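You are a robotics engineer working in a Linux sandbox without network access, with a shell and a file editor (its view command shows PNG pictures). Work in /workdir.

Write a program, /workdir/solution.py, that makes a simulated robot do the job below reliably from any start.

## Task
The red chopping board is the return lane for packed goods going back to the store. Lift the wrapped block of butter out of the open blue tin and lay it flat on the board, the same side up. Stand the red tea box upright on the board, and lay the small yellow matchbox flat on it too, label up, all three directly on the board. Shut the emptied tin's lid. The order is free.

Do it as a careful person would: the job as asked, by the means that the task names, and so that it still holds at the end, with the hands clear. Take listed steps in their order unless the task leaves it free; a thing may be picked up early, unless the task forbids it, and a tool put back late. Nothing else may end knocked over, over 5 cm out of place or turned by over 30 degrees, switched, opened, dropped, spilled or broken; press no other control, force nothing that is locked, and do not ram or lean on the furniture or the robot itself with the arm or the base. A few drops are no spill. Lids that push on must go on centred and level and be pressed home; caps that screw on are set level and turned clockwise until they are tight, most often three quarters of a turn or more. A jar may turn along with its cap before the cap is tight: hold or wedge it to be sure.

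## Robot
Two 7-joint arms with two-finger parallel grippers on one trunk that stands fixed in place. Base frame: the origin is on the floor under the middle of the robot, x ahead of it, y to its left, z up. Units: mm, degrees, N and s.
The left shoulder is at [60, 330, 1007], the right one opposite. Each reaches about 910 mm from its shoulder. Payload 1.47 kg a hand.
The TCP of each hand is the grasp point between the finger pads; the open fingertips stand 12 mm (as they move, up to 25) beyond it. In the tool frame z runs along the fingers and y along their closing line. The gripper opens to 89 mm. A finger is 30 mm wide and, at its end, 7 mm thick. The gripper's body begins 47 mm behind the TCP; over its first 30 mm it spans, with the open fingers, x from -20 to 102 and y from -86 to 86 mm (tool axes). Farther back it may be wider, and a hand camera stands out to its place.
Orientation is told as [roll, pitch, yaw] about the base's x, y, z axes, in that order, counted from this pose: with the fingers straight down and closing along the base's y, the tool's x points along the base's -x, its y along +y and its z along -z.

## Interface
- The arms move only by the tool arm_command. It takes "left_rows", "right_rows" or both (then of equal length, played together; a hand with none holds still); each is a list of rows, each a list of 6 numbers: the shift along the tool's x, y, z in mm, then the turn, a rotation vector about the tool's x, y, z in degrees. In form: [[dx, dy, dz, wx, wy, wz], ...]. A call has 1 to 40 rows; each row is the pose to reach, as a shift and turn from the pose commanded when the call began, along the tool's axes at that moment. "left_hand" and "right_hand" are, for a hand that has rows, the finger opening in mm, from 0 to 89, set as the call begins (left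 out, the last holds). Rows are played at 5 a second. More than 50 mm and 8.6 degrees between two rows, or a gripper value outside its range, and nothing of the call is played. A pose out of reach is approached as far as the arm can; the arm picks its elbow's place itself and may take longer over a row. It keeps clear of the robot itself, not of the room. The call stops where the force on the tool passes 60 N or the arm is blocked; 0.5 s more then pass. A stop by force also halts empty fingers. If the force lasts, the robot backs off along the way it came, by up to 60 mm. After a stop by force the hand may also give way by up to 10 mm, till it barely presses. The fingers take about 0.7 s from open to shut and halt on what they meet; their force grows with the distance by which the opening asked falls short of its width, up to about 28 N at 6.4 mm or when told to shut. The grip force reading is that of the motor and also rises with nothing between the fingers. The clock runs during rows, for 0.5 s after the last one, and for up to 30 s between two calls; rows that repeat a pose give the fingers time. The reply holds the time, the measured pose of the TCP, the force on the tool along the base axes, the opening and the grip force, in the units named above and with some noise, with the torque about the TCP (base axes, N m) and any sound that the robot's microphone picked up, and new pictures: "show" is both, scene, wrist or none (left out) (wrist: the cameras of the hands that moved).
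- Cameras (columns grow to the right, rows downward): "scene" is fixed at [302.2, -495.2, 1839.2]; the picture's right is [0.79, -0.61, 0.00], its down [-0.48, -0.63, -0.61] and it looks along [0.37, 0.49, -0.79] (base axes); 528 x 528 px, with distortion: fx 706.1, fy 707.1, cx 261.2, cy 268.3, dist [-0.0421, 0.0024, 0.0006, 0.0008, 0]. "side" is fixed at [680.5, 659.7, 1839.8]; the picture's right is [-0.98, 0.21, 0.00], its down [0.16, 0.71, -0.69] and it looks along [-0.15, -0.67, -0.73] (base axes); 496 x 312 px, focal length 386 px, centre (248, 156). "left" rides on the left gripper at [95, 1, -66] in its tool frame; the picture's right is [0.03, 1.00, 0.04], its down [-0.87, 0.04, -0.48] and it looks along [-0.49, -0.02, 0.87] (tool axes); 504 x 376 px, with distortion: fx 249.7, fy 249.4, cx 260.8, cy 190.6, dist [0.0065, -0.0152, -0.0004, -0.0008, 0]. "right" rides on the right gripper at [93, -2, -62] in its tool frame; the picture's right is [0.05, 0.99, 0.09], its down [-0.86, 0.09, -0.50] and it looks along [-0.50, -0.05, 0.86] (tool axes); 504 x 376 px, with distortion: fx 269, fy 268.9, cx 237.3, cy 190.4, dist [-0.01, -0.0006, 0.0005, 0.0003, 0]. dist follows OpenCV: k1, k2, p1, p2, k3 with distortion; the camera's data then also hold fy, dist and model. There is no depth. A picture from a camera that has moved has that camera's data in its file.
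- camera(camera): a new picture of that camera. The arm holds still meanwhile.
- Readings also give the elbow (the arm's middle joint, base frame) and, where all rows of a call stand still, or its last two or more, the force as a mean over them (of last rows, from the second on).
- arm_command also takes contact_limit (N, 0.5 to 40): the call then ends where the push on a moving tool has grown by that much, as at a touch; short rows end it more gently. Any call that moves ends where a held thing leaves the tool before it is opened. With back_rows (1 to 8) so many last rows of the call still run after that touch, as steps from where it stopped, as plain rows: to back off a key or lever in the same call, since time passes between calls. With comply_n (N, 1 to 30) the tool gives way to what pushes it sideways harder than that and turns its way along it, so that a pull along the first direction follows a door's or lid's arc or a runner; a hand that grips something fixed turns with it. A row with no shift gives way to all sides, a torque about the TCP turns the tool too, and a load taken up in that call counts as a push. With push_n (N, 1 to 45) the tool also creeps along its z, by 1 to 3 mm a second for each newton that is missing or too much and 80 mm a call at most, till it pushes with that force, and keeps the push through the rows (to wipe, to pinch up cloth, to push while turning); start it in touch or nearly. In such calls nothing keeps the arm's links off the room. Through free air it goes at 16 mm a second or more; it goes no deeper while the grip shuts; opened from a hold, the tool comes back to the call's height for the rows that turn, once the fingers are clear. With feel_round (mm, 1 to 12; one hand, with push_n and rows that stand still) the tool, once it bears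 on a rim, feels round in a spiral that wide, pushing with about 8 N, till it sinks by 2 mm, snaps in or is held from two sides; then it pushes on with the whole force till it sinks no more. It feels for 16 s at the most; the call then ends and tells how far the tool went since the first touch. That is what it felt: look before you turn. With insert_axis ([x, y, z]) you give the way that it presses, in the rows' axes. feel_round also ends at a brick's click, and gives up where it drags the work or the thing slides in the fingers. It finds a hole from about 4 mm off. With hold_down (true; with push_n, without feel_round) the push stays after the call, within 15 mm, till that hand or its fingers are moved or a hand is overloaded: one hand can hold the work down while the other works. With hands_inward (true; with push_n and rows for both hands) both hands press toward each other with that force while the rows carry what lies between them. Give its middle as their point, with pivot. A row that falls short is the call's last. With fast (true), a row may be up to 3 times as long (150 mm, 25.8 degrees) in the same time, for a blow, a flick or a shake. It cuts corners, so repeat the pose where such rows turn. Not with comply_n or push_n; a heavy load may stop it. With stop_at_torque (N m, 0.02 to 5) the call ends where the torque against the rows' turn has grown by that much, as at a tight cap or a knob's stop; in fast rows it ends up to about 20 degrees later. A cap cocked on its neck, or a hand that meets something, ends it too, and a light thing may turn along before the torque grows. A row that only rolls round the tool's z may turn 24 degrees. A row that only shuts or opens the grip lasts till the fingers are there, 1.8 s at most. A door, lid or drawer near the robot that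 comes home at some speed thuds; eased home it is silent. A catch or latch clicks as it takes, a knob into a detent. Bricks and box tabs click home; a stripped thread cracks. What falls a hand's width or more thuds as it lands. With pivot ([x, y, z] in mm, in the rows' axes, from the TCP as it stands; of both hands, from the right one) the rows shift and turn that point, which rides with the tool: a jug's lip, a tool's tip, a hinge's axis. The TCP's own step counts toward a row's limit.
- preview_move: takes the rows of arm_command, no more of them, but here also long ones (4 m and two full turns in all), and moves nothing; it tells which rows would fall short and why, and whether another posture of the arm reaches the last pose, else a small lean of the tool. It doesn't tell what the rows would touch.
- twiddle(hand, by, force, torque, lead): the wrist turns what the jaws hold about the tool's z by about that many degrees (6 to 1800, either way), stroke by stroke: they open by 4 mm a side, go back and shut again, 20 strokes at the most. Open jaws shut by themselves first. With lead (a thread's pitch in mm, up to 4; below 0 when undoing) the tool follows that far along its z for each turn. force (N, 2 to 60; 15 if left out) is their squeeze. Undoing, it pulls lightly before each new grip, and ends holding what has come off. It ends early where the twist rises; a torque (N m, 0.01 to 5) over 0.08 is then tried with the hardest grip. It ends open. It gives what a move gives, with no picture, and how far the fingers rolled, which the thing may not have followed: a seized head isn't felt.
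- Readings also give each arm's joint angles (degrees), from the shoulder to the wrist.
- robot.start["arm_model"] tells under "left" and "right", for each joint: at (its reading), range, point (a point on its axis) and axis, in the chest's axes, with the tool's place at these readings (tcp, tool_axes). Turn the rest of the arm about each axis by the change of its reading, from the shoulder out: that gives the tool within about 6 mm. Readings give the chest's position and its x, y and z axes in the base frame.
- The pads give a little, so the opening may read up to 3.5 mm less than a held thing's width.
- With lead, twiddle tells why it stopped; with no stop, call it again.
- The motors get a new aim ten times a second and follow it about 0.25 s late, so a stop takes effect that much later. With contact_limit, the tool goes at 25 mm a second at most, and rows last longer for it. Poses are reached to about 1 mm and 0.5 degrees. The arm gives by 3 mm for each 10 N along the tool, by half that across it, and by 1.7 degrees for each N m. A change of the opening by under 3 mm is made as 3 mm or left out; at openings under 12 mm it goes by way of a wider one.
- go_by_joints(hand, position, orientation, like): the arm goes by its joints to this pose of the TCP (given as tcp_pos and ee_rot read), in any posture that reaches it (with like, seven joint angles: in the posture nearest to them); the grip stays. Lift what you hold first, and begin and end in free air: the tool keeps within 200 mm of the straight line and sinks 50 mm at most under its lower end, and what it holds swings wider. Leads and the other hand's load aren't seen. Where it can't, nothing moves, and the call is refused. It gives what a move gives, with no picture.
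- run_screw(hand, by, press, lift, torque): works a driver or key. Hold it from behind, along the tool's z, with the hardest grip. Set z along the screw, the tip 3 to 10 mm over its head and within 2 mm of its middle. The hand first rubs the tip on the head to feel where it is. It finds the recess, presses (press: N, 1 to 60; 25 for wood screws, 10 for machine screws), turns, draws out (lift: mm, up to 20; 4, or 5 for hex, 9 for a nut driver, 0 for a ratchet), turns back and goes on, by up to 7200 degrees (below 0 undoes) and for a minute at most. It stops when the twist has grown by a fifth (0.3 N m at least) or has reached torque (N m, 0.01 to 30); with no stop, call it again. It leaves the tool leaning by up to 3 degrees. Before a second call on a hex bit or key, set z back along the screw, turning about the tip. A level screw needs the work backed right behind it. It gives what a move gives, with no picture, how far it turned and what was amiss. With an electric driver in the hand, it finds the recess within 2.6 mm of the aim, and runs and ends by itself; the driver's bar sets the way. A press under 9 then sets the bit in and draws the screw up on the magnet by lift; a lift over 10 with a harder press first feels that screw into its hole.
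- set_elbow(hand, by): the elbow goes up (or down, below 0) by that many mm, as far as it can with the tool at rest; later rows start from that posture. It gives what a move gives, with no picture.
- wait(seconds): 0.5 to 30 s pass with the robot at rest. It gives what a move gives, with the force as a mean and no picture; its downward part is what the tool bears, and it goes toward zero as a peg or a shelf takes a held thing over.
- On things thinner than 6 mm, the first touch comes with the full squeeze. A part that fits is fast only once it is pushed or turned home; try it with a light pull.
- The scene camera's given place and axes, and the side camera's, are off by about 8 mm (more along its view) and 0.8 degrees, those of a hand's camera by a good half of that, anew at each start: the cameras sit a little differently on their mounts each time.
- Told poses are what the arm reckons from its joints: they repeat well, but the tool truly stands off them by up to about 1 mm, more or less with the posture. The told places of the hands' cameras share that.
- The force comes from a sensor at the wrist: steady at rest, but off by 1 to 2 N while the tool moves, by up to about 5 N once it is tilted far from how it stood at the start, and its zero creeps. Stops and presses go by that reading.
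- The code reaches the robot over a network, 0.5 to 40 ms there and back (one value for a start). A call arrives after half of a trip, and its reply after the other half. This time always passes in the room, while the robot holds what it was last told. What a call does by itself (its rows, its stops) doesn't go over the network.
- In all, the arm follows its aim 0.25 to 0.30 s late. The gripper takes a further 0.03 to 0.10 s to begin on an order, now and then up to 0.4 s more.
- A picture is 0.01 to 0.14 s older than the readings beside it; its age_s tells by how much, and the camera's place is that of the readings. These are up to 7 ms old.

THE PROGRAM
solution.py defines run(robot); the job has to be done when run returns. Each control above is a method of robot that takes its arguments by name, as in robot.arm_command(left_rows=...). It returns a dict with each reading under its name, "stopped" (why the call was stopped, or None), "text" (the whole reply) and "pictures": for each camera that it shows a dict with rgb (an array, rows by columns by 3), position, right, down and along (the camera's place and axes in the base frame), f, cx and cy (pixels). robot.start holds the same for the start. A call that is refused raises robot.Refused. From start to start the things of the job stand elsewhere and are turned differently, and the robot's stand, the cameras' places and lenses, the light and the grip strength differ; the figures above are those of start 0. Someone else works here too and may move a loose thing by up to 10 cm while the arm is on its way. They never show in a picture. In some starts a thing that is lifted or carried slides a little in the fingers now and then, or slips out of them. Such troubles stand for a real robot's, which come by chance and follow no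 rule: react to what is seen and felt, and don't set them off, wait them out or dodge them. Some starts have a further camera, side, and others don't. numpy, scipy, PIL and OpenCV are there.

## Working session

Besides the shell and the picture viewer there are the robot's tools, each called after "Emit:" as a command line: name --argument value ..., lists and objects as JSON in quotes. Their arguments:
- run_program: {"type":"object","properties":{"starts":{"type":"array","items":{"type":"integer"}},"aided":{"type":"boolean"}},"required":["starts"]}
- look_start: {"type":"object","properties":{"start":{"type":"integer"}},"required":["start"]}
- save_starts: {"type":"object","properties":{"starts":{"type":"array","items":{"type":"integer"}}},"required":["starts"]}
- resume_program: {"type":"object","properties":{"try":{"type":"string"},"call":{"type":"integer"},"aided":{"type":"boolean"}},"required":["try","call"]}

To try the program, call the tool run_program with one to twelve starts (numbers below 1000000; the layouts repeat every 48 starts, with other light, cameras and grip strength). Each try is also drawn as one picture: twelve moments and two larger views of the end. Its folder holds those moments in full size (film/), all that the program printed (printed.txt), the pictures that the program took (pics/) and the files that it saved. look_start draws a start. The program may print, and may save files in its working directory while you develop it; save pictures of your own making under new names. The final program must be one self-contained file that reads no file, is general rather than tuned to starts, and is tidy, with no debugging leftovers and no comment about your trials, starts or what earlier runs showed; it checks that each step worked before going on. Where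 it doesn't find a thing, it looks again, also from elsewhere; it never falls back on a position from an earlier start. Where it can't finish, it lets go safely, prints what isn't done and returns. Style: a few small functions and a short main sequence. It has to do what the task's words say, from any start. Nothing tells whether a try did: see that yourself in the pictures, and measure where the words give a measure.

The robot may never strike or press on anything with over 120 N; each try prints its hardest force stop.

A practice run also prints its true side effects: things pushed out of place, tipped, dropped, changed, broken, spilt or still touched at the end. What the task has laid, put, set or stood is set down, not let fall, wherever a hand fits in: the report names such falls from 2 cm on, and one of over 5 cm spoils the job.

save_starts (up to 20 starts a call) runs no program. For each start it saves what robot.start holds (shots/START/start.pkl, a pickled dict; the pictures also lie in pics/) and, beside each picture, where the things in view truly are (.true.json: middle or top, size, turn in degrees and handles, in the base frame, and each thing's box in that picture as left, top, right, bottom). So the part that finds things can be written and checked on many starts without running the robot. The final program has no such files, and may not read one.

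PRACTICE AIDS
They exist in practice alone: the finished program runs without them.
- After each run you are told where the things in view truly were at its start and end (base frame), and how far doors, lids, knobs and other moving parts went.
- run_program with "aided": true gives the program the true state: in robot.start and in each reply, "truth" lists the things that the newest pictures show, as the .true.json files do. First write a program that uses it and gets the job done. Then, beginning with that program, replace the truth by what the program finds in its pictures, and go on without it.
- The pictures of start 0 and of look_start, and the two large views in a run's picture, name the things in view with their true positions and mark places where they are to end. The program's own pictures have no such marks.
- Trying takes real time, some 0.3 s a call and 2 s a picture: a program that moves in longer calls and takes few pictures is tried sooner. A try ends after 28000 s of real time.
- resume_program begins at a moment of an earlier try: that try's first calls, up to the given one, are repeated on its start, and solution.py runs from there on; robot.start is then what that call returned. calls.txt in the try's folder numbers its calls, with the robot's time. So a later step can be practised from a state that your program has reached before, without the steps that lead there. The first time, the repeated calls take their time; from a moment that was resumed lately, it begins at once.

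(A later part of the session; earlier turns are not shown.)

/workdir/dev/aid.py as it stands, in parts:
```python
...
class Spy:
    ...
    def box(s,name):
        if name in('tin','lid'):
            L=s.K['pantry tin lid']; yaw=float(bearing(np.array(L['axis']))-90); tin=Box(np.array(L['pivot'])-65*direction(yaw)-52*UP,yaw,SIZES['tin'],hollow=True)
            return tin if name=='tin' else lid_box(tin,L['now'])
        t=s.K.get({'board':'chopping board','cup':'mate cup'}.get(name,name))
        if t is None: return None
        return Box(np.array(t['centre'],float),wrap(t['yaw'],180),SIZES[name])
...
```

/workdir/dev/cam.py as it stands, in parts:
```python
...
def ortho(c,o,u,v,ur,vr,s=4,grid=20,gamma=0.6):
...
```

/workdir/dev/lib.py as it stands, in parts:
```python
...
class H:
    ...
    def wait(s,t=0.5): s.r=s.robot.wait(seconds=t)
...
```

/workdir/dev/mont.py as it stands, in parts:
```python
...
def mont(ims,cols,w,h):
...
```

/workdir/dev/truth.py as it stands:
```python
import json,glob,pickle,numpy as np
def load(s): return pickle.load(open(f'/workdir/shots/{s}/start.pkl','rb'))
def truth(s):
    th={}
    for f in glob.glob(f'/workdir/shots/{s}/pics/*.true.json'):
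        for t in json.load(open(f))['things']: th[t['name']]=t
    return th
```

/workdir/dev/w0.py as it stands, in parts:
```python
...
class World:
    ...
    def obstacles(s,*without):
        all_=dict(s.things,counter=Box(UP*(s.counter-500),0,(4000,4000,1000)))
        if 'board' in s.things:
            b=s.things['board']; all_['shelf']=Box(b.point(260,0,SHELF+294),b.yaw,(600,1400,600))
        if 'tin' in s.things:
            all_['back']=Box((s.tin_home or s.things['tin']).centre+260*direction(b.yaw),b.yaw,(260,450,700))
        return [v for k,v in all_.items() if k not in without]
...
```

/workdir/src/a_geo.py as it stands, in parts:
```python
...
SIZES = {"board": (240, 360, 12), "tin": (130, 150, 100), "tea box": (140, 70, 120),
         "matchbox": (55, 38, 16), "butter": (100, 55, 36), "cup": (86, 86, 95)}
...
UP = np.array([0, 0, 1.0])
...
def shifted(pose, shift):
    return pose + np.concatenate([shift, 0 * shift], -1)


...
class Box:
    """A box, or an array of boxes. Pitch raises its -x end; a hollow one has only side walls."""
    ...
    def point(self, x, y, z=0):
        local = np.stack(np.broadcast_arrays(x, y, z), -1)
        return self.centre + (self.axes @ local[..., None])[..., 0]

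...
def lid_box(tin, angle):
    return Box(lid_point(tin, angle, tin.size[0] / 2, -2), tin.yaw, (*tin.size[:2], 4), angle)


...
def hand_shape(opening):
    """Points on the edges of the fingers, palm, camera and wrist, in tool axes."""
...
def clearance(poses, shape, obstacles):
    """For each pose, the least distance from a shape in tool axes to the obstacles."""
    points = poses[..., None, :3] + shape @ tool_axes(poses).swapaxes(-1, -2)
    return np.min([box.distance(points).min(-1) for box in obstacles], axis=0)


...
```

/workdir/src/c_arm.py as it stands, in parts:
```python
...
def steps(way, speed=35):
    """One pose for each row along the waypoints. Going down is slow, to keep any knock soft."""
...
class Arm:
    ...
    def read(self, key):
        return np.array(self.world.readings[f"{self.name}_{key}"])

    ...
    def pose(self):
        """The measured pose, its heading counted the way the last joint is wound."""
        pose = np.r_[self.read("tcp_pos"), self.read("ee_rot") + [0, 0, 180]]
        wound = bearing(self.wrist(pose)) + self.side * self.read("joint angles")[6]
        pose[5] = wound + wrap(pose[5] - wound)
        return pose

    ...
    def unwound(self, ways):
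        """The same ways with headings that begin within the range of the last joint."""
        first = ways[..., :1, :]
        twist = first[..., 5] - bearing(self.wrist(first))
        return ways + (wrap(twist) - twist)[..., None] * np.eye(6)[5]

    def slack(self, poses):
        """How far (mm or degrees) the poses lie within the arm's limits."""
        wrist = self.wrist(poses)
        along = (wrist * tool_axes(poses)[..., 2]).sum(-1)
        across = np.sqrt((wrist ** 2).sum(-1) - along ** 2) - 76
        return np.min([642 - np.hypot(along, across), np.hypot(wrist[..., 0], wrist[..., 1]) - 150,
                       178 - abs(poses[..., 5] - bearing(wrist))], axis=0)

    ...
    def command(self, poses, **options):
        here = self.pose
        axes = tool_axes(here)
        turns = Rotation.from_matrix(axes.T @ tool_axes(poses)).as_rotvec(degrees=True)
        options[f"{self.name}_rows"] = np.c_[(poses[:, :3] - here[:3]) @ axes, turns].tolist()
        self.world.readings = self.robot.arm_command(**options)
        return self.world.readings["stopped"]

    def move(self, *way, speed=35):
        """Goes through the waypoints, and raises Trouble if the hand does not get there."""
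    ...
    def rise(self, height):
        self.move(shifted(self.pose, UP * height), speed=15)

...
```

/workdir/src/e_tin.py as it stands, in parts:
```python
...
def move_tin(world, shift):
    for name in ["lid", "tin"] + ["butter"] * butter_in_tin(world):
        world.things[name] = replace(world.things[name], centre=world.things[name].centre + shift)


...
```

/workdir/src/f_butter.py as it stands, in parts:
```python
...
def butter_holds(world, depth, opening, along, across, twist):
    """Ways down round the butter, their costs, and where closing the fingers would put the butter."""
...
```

Emit:
run_program --starts '[0]' --aided true

```text
start 0: the program ran to its end; ended at 2356 s after 995 calls; force stops 0; side effects: butter was dragged, not carried; picture: runs/019_start0/film.png
truly, at the start (base frame, mm): butter middle [696.0, -201.0, 924.0], turned 56.0 degrees; chopping board middle [757.0, 155.0, 908.0], turned 172.0 degrees; tea box middle [519.0, -134.0, 962.0], turned 106.0 degrees; matchbox middle [497.0, 220.0, 910.0], turned -96.0 degrees; pantry tin lid middle [763.0, -198.0, 1069.0], turned to 88.6 degrees (shut 0.0, open 105.0); matchbox tray middle [497.0, 220.0, 907.0], slid to 0.0 (shut 0.0, open 38.0)
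truly, at the end (base frame, mm): butter middle [658.0, -201.0, 924.0], turned 35.0 degrees; chopping board middle [757.0, 155.0, 908.0], turned 172.0 degrees; tea box middle [749.0, 232.0, 974.0], turned 171.0 degrees; matchbox middle [694.0, 104.0, 922.0], turned 172.0 degrees; pantry tin lid middle [737.0, -201.0, 1067.0], turned to 105.0 degrees (shut 0.0, open 105.0); mate cup middle [511.0, 494.0, 949.0], turned 174.0 degrees; pantry tin middle [653.0, -194.0, 952.0], turned -95.0 degrees; coffee cup middle [820.0, 302.0, 1397.0], turned -149.0 degrees; kettle lid middle [603.0, 717.0, 1052.0], turned -179.0 degrees
truly, parts that move: pantry tin lid turns from 0 (shut) to 105 (open) degrees: 88.6 at the start, 88.6 to 105 on the way, 105 at the end; matchbox tray slides from 0 (shut) to 38 (open) mm: 0 at the start, 0 to 0 on the way, 0 at the end
in [ 646.2 -191.8] -5 lid 105
push_butter right t=1741 call 722
   butter [3.5 4.1] 39 tin [ 646.2 -191.8] -5 lid 105
push_butter right t=1772 call 733
   butter [3.5 4.1] 39 tin [ 646.2 -191.8] -5 lid 105
push_butter right t=1803 call 745
bring_to_board: the fingers find no room round the butter
   butter [4.1 9.2] 37 tin [ 646.2 -191.8] -5 lid 105
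bring_to_board: no clear way for the right hand
   butter [4.1 9.2] 37 tin [ 646.2 -191.8] -5 lid 105
push_butter right t=1855 call 771
   butter [5.6 2.3] 40 tin [ 647.2 -191.8] -5 lid 105
push_butter right t=1883 call 782
   butter [2.4 5. ] 36 tin [ 647.2 -191.8] -5 lid 105
push_butter right t=1907 call 792
   butter [4.6 2.2] 40 tin [ 647.2 -191.8] -5 lid 105
push_butter right t=1936 call 803
   butter [1.5 3.9] 36 tin [ 647.2 -191.8] -5 lid 105
push_butter right t=1969 call 815
   butter [5.2 7.3] 39 tin [ 648.2 -191.8] -5 lid 105
push_butter right t=2001 call 828
   butter [ 7.  -2.6] 43 tin [ 649.2 -192.8] -5 lid 105
push_butter right t=2035 call 841
   butter [0.2 7.9] 37 tin [ 649.2 -191.8] -5 lid 105
push_butter right t=2067 call 853
   butter [ 6.  -2.7] 42 tin [ 650.2 -192.8] -5 lid 105
push_butter right t=2101 call 866
   butter [-1.8  7.7] 35 tin [ 650.2 -192.8] -5 lid 105
bring_to_board: the right hand did not reach its pose
   butter [-1.8  7.7] 35 tin [ 650.2 -192.8] -5 lid 105
push_butter right t=2147 call 886
   butter [ 6.  -2.7] 39 tin [ 650.2 -192.8] -5 lid 105
push_butter right t=2171 call 896
   butter [-1.7  6.7] 37 tin [ 650.2 -192.8] -5 lid 105
push_butter right t=2200 call 907
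   butter [2.6 2. ] 38 tin [ 650.2 -192.8] -5 lid 105
push_butter right t=2232 call 918
   butter [4.3 6.2] 38 tin [ 650.2 -192.8] -5 lid 105
push_butter right t=2263 call 929
   butter [6.6 2.4] 42 tin [ 650.2 -192.8] -5 lid 105
push_butter right t=2287 call 939
   butter [3.4 5.1] 39 tin [ 650.2 -192.8] -5 lid 105
push_butter right t=2315 call 950
bring_to_board: no clear way for the right hand
   butter [ 6.4 -7.3] 40 tin [ 652.3 -193.2] -5 lid 105
push_tin_back: the right hand has no room or reach
   butter [ 6.4 -7.3] 40 tin [ 652.3 -193.2] -5 lid 105
push_tin_back: the right hand has no room or reach
   butter [ 6.4 -7.3] 40 tin [ 652.3 -193.2] -5 lid 105
push_tin_back: the right hand has no room or reach
   butter [ 6.4 -7.3] 40 tin [ 652.3 -193.2] -5 lid 105
push_tin_back: the right hand has no room or reach
Not done: the butter is not on the board; the lid is not shut; the tin is not back in its place
```

```bash
cd /workdir && head -50 runs/019_start0/printed.txt | cut -c1-150
```

```text
touch error 0.9
pick_up tea box t=41 call 21
bring_to_board: the tea box did not come down on a flat place
pick_up matchbox t=72 call 41
put_down left matchbox t=82 call 49
   butter [ -0.3 -10.3] 62 tin [ 697.4 -190.8] -6 lid 89
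pull_tin right t=105 call 60
   butter [-0.4 -9.3] 62 tin [ 628.4 -183.8] -6 lid 89
open_lid right t=122 call 70
   butter [-0.4 -9.3] 62 tin [ 628.4 -183.8] -6 lid 100
push_butter right t=153 call 82
   butter [9.1 4.9] 58 tin [ 628.4 -183.8] -6 lid 100
push_butter right t=179 call 92
   butter [10.1 12.5] 55 tin [ 629.5 -183.2] -7 lid 100
push_butter right t=208 call 103
   butter [ 1.4 17.5] 47 tin [ 628.5 -182.2] -7 lid 103
push_butter right t=234 call 114
   butter [6.5 9. ] 41 tin [ 629.5 -183.2] -7 lid 103
push_butter right t=260 call 124
   butter [7.2 3.1] 46 tin [ 630.5 -183.2] -7 lid 103
push_butter right t=290 call 135
   butter [3.8 6.7] 42 tin [ 629.5 -183.2] -7 lid 103
push_butter right t=324 call 147
   butter [5.5 0.8] 39 tin [ 630.5 -183.2] -7 lid 103
push_butter right t=355 call 158
   butter [3.1 3.6] 36 tin [ 630.5 -183.2] -7 lid 103
push_butter right t=381 call 169
   butter [ 5.8 -2.1] 41 tin [ 630.5 -183.2] -7 lid 103
push_butter right t=410 call 180
   butter [3.2 2. ] 39 tin [ 629.6 -183.5] -7 lid 104
push_butter right t=440 call 191
   butter [3.4 8.1] 37 tin [ 629.6 -183.5] -7 lid 104
push_butter right t=474 call 203
   butter [5.5 0.3] 38 tin [ 630.6 -184.5] -7 lid 104
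push_butter right t=506 call 215
   butter [1.2 9.8] 37 tin [ 630.6 -184.5] -7 lid 104
push_butter right t=539 call 227
bring_to_board: the fingers find no room round the butter
   butter [ 6.8 -2.6] 41 tin [ 632.6 -185.5] -7 lid 104
push_butter right t=571 call 244
   butter [0.8 4.7] 37 tin [ 632.6 -185.5] -7 lid 104
push_butter right t=600 call 255
   butter [ 5.3 -5.8] 35 tin [ 632.6 -185.5] -7 lid 104
push_butter right t=631 call 266
   butter [0.3 2.2] 38 tin [ 633.5 -186.2] -7 lid 105
push_butter right t=658 call 276
   butter [5.7 6.9] 38 tin [ 633.5 -186.2] -7 lid 105
push_butter right t=686 call 286
   butter [7.2 3.1] 43 tin [ 633.5 -186.2] -7 lid 105
push_butter right t=715 call 297
```

```bash
cd /workdir && sed -n 14,32p runs/019_start0/calls.txt | cut -c1-260; cat > dev/off.py <<'E'
import sys,time; sys.path.insert(0,'/workdir/dev')
from truth import *
src=''.join(open('/workdir/src/'+f).read() for f in ('a_geo.py','c_arm.py','d_carry.py','e_tin.py','f_butter.py','g_main.py'))
exec(compile(src,'all','exec')); exec(open('/workdir/dev/aid.py').read()); exec(open('/workdir/dev/w0.py').read())
def mkworld(s):
    class R: pass
    r=R(); r.start=load(s); r.Refused=KeyError; r.start['truth']=list(truth(s).values()); spy=Spy(r); w=World(spy)
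    for n in ('board','tin','lid','butter','tea box','matchbox','cup'):
        if spy.box(n) is not None: w.things[n]=spy.box(n)
    w.counter=w.things['board'].centre[2]-6
    return w
E
cat > dev/t1.py <<'E'
exec(open('/workdir/dev/off.py').read())
w=mkworld(0); arm=w.arms[1]; w.tin_home=w.things['tin']; move_tin(w,np.array([-69,7,0])); tin=w.things['tin']; w.things['lid']=lid_box(tin,101)
w.things['butter']=Box(tin.point(3,2,-28),tin.yaw+39,SIZES['butter'])
ways,c,held=butter_holds(w,18,68,(0,),(0,),(0,))
ways=arm.unwound(ways); print(ways,arm.slack(ways))
for b in w.obstacles(): print(b.size,clearance(ways,hand_shape(68),[b]).ravel())
E
python dev/t1.py
```

```text
14 28.4 s camera
15 28.4 s camera
16 32.9 s arm_command
17 32.9 s camera
18 33.6 s arm_command
19 38.3 s arm_command
20 40.2 s arm_command
21 41.4 s arm_command
22 46.9 s arm_command
23 46.9 s camera
24 46.9 s camera
25 47.9 s arm_command
26 48.9 s arm_command
27 50.6 s arm_command
28 51.5 s arm_command
29 54.6 s arm_command
30 56.3 s arm_command
31 56.3 s camera
32 56.3 s camera
[[[ 631.6 -182.2 1036.     0.     0.    32.7]
  [ 631.6 -182.2  943.     0.     0.    32.7]]

 [[ 631.6 -182.2 1036.     0.     0.  -147.3]
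  [ 631.6 -182.2  943.     0.     0.  -147.3]]] [[58.2 96. ]
 [16.2 16.2]]
(240, 360, 12) [126.7  99.3 126.7 108.6]
(130, 150, 100) [21.2  4.  21.2  4.6]
(130, 150, 4) [-1.8 -1.3 21.7  5.8]
(100, 55, 36) [75.   6.5 75.   6.5]
(140, 70, 120) [32.1  9.3 32.1  8.7]
(55, 38, 16) [281.9 281.9 294.1 294.1]
(4000, 4000, 1000) [115.  22. 115.  22.]
(600, 1400, 600) [-4. 89. -4. 89.]
(260, 450, 700) [107.6 107.6 141.1 141.1]
```

```bash
cd /workdir && cat > dev/t2.py <<'E'
import sys; sys.path.insert(0,'/workdir/dev')
from truth import *; from cam import *; from mont import mont
ims=[]
for s in (0,1,2,3,5,8,10,11,14,17,19,21,29,31,33,35):
    S=load(s); t=truth(s); z=t['chopping board']['centre'][2]-6
    for h,r in ((0,450),(450,750)):
        im=ortho(S['pictures']['scene'],np.array([0,0,z+h]),np.array([1,0,0]),np.array([0,-1,0]),(0,1000),(-700,700),s=.25,grid=0,gamma=.5)
        for rr in (r-50,r,r+50): cv2.circle(im,(0,175),int(rr/4),(0,255,0) if rr==r else (255,255,0),1)
        ims.append((s,im))
cv2.imwrite('dev/a.png',mont(ims,8,250,350))
E
python dev/t2.py
```

```text
(no output)
```

View /workdir/dev/a.png

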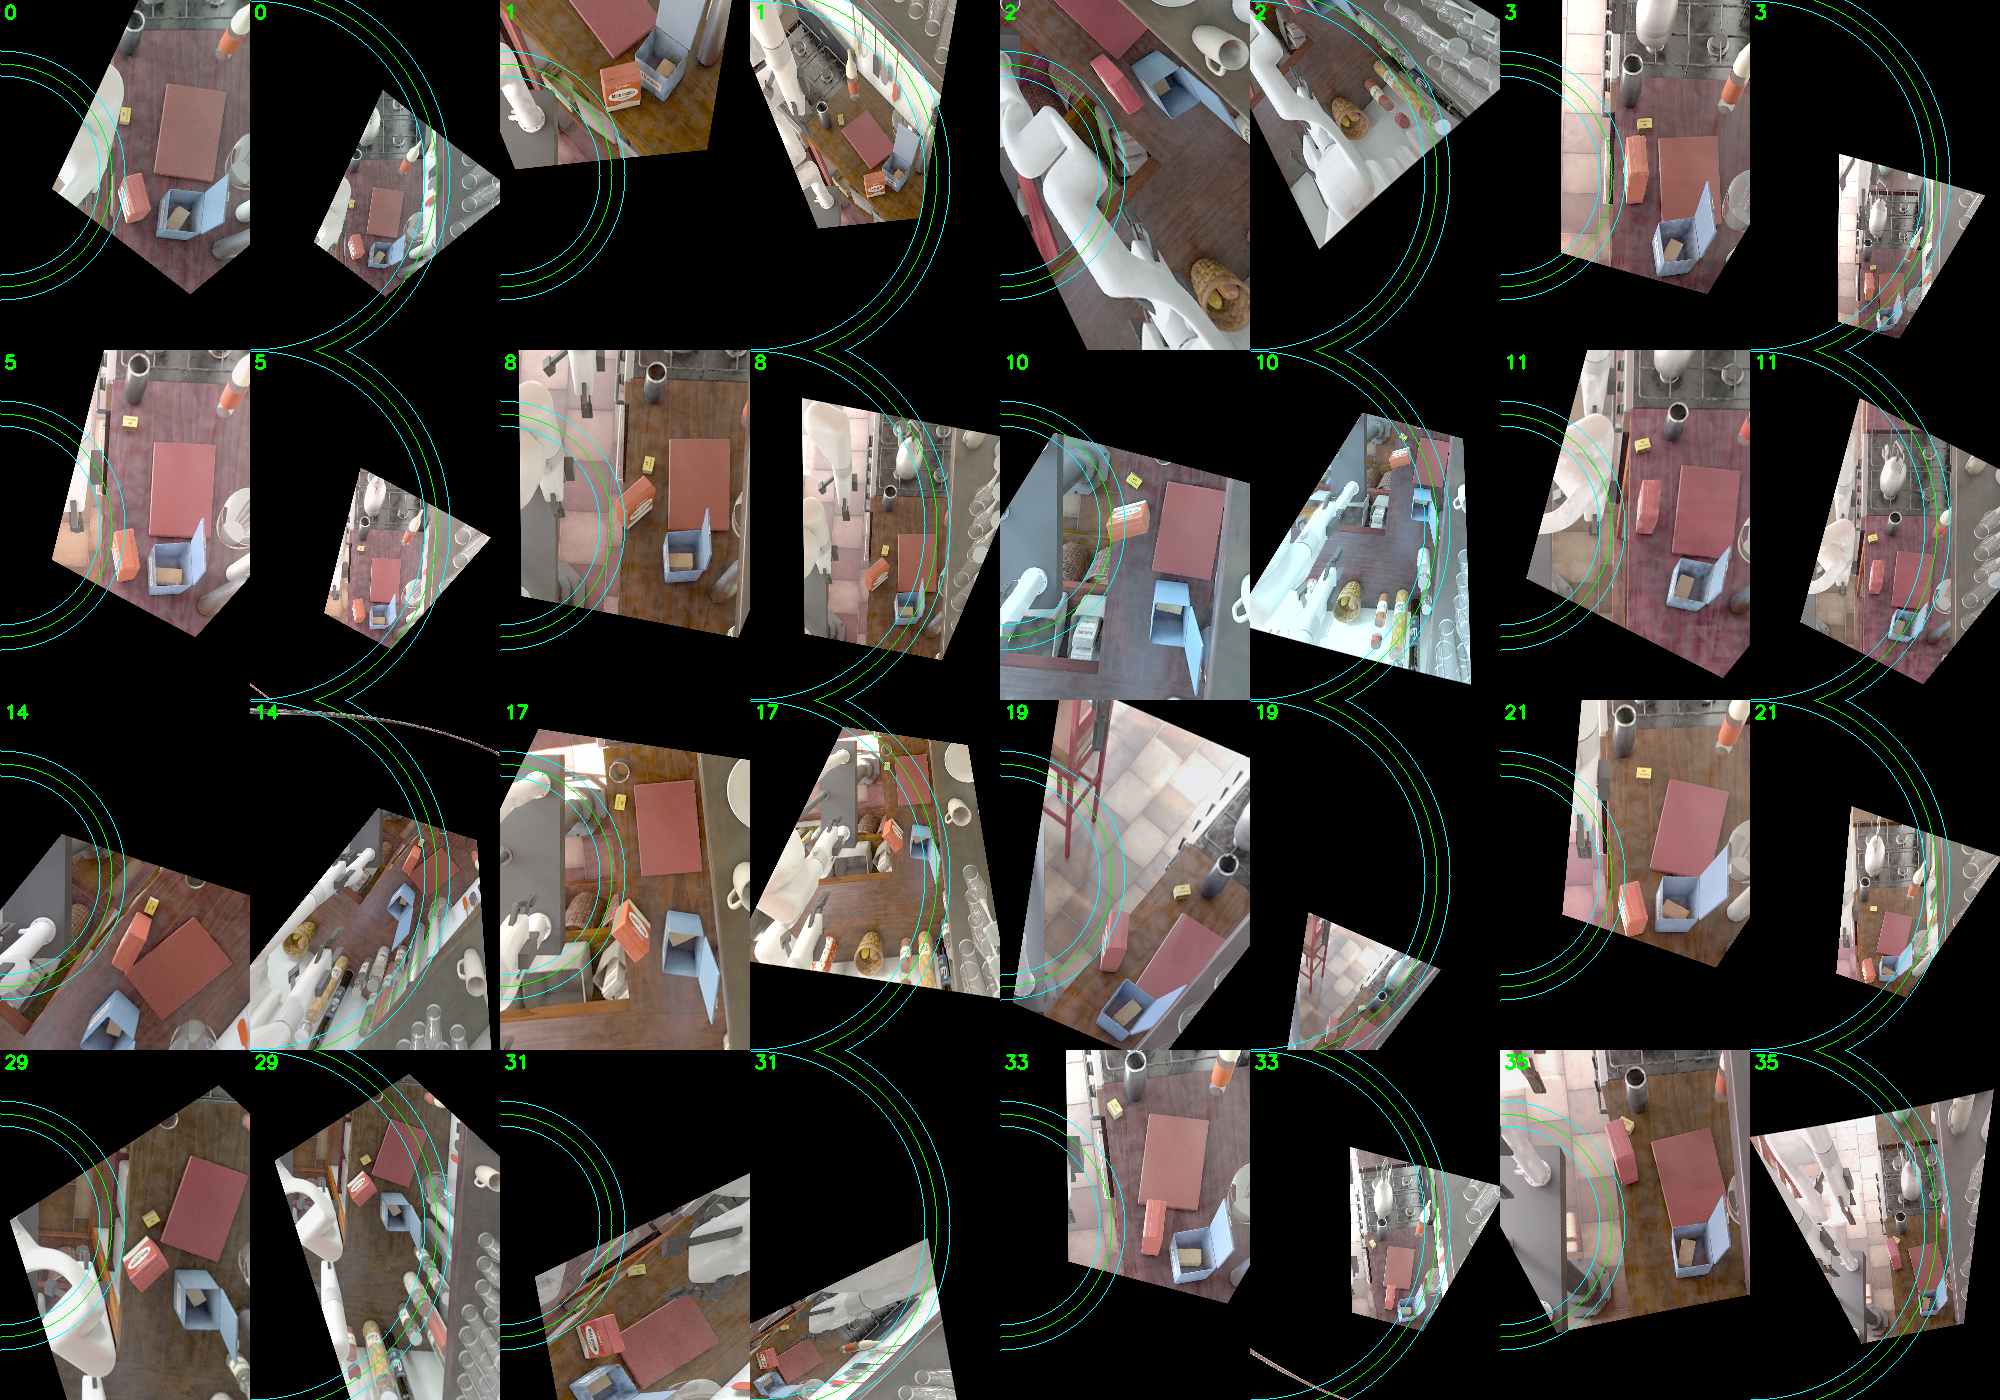

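```bash
cd /workdir && cat src/a_geo.py src/c_arm.py dev/aid.py > solution.py && cat >> solution.py <<'E'
class W: pass
def run(robot):
    w=W(); w.robot=robot; w.readings=robot.wait(seconds=1); 
    for n in ('left','right'):
        a=Arm(w,n)
        if a.read('grip_width')<80: break
    print(n,a.pose,a.read('ft_force'))
    g=shifted(a.pose,-33*UP)
    for i in range(5):
        st=a.command(steps([a.pose,g],5),contact_limit=3); print(st,a.pose,a.read('ft_force'),w.readings['time_s'])
    print(w.readings['text'])
E
```

```text
(no output)
```

Emit:
resume_program --try "runs/019_start0" --call 24

```text
start 0: the program ran to its end; ended at 53 s after 6 calls; force stops 0; side effects: tea box is still touched; picture: runs/020_start0/film.png
truly, at the start (base frame, mm): butter middle [696.0, -201.0, 924.0], turned 56.0 degrees; chopping board middle [757.0, 155.0, 908.0], turned 172.0 degrees; tea box middle [519.0, -134.0, 962.0], turned 106.0 degrees; matchbox middle [497.0, 220.0, 910.0], turned -96.0 degrees; pantry tin lid middle [763.0, -198.0, 1069.0], turned to 88.6 degrees (shut 0.0, open 105.0); matchbox tray middle [497.0, 220.0, 907.0], slid to 0.0 (shut 0.0, open 38.0)
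truly, at the end (base frame, mm): butter middle [696.0, -201.0, 924.0], turned 56.0 degrees; chopping board middle [757.0, 155.0, 908.0], turned 172.0 degrees; tea box middle [750.0, 232.0, 974.0], turned 172.0 degrees; matchbox middle [497.0, 220.0, 910.0], turned -96.0 degrees; pantry tin lid middle [763.0, -198.0, 1069.0], turned to 88.6 degrees (shut 0.0, open 105.0); matchbox tray middle [497.0, 220.0, 907.0], slid to 0.0 (shut 0.0, open 38.0); skimmer middle [1015.0, 272.0, 1144.0], turned -179.0 degrees; oil dispenser top middle [894.0, 479.0, 1042.0], turned 150.0 degrees; spatula middle [1030.0, 182.0, 1124.0], turned -179.0 degrees; oil dispenser middle [894.0, 479.0, 952.0], turned 150.0 degrees; turner middle [1028.0, 362.0, 1139.0], turned -179.0 degrees; glass bowl middle [960.0, -4.0, 952.0], turned -109.0 degrees; whisk middle [1013.0, 452.0, 1157.0], turned -179.0 degrees; mate cup middle [511.0, 494.0, 949.0], turned 174.0 degrees; coffee cup middle [820.0, 302.0, 1397.0], turned -149.0 degrees; pantry tin middle [697.0, -191.0, 952.0], turned -96.0 degrees
truly, parts that move: pantry tin lid turns from 0 (shut) to 105 (open) degrees: 88.6 at the start, 88.6 to 88.6 on the way, 88.6 at the end; matchbox tray slides from 0 (shut) to 38 (open) mm: 0 at the start, 0 to 0 on the way, 0 at the end
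left [ 742.   233.2 1048.1    0.3   14.8   -8.1] [-0.2 -0.3 -0.6]
stopped in row 2 (left hand): the force on the tool changed by as much as was asked; the commanded pose now lies on the row's line, as far along as the tool got [ 742.1  233.  1047.5    0.3   14.9   -8.1] [-0.1 -0.5  0.3] 49.3
stopped in row 2 (left hand): the force on the tool changed by as much as was asked; the commanded pose now lies on the row's line, as far along as the tool got [ 742.1  233.  1047.4    0.3   14.9   -8.1] [-0.1 -0.4  0.5] 50.3
stopped in row 2 (left hand): the force on the tool changed by as much as was asked; the commanded pose now lies on the row's line, as far along as the tool got [ 741.9  233.1 1046.2    0.3   14.8   -8.1] [-0.4 -0.3 -0.7] 51.3
stopped in row 3 (left hand): the force on the tool changed by as much as was asked; the commanded pose now lies on the row's line, as far along as the tool got [ 742.2  232.6 1046.2    0.2   15.    -8.1] [-0.4 -0.4  0.3] 52.3
stopped in row 2 (left hand): the force on the tool changed by as much as was asked; the commanded pose now lies on the row's line, as far along as the tool got [ 742.8  232.6 1046.2    0.2   15.    -8.1] [-0.3 -0.3  0.7] 53.3
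time_s: 53.3
left_tcp_pos: [742.8, 232.6, 1046.2]
left_ee_rot: [0.2, 15.0, 171.9]
left_ft_force: [-0.3, -0.3, 0.7]
left_wrist_torque: [0.1, -0.13, 0.03]
left_grip_width: 68.8
left_gripper_force: 6.1
left_joint angles: [-8.6, 35.4, 27.4, 62.6, -17.4, 70.4, 8.0]
left_elbow: [269.1, 337.0, 1219.0]
right_tcp_pos: [430.4, -350.5, 1214.9]
right_ee_rot: [0.4, 45.2, -164.4]
right_ft_force: [-1.1, -0.8, 0.0]
right_wrist_torque: [0.08, -0.12, 0.05]
right_grip_width: 88.8
right_gripper_force: 0.1
right_joint angles: [8.3, -50.3, -12.3, 134.8, 4.6, 51.4, -20.3]
right_elbow: [-129.0, -368.9, 1234.0]
left joints allow a turn about the tool's z of: [190.0, -180.0]
chest position: [0.1, -0.1, 1007.0]
chest axes: [[1.0, 0.0, 0.0], [0.0, 1.0, 0.0], [0.0, 0.0, 1.0]]
stopped in row 2 (left hand): the force on the tool changed by as much as was asked; the commanded pose now lies on the row's line, as far along as the tool got
```

```bash
cd /workdir && cat src/a_geo.py src/c_arm.py dev/aid.py > solution.py && cat >> solution.py <<'E'
class W: pass
def run(robot):
    robot=Spy(robot); w=W(); w.robot=robot; w.readings=robot.wait(seconds=0.5); a=Arm(w,'left')
    def show(tag):
        robot.camera(camera='scene'); t=robot.K['tea box']; print(tag,a.pose[:3],t['centre'],t['tilt'],a.read('ft_force'),a.read('grip_width'),a.read('gripper_force'))
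    show('start')
    for i in range(3): w.readings=robot.wait(seconds=2); show('wait')
    a.rise(30); show('rise')
    for i in range(5): a.move(shifted(a.pose,np.array([0,60.,0])),speed=20); show('move')
E
```

```text
(no output)
```

Emit:
resume_program --try "runs/019_start0" --call 21 --aided true

```text
start 0: the program ran to its end; ended at 58 s after 20 calls; force stops 0; side effects: tea box is still touched; picture: runs/021_start0/film.png
truly, at the start (base frame, mm): butter middle [696.0, -201.0, 924.0], turned 56.0 degrees; chopping board middle [757.0, 155.0, 908.0], turned 172.0 degrees; tea box middle [519.0, -134.0, 962.0], turned 106.0 degrees; matchbox middle [497.0, 220.0, 910.0], turned -96.0 degrees; pantry tin lid middle [763.0, -198.0, 1069.0], turned to 88.6 degrees (shut 0.0, open 105.0); matchbox tray middle [497.0, 220.0, 907.0], slid to 0.0 (shut 0.0, open 38.0)
truly, at the end (base frame, mm): butter middle [696.0, -201.0, 924.0], turned 56.0 degrees; chopping board middle [757.0, 155.0, 908.0], turned 172.0 degrees; tea box middle [518.0, 166.0, 1022.0], turned 106.0 degrees; matchbox middle [497.0, 220.0, 910.0], turned -96.0 degrees; pantry tin lid middle [763.0, -198.0, 1069.0], turned to 88.6 degrees (shut 0.0, open 105.0); matchbox tray middle [497.0, 220.0, 907.0], slid to 0.0 (shut 0.0, open 38.0); mate cup middle [511.0, 494.0, 949.0], turned 174.0 degrees; pantry tin middle [697.0, -191.0, 952.0], turned -96.0 degrees
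truly, parts that move: pantry tin lid turns from 0 (shut) to 105 (open) degrees: 88.6 at the start, 88.6 to 88.6 on the way, 88.6 at the end; matchbox tray slides from 0 (shut) to 38 (open) mm: 0 at the start, 0 to 0 on the way, 0 at the end
start [ 517.  -132.6 1046.8] [518.0, -134.0, 997.0] 0 [-0.1 -0.4 -0.5] 68.8 6.9
wait [ 517.  -132.5 1046.8] [518.0, -134.0, 997.0] 0 [-0.1 -0.3 -0.6] 68.8 7.3
wait [ 517.  -132.5 1046.8] [518.0, -134.0, 997.0] 0 [ 0.  -0.5 -0.4] 68.8 7.3
wait [ 517.  -132.5 1046.8] [518.0, -134.0, 997.0] 0 [-0.2 -0.4 -0.5] 68.8 7.1
rise [ 517.9 -132.4 1076.7] [519.0, -134.0, 1027.0] 0 [-0.5 -0.1 -0.7] 68.8 6.8
move [ 517.2  -73.1 1076.6] [518.0, -75.0, 1027.0] 0 [-0.6  0.  -0.4] 68.8 7.0
move [ 517.5  -12.4 1077. ] [519.0, -14.0, 1027.0] 0 [ 0.1  0.1 -0.5] 68.8 7.0
move [ 517.5   47.3 1076.9] [518.0, 46.0, 1027.0] 0 [-0.5 -0.1 -0.6] 68.8 6.8
move [ 517.4  107.2 1076.9] [518.0, 106.0, 1027.0] 0 [-0.3 -0.2 -0.3] 68.8 7.0
move [ 517.3  167.2 1077.5] [518.0, 166.0, 1022.0] 0 [-0.5 -0.3 -0.4] 68.8 6.3
```

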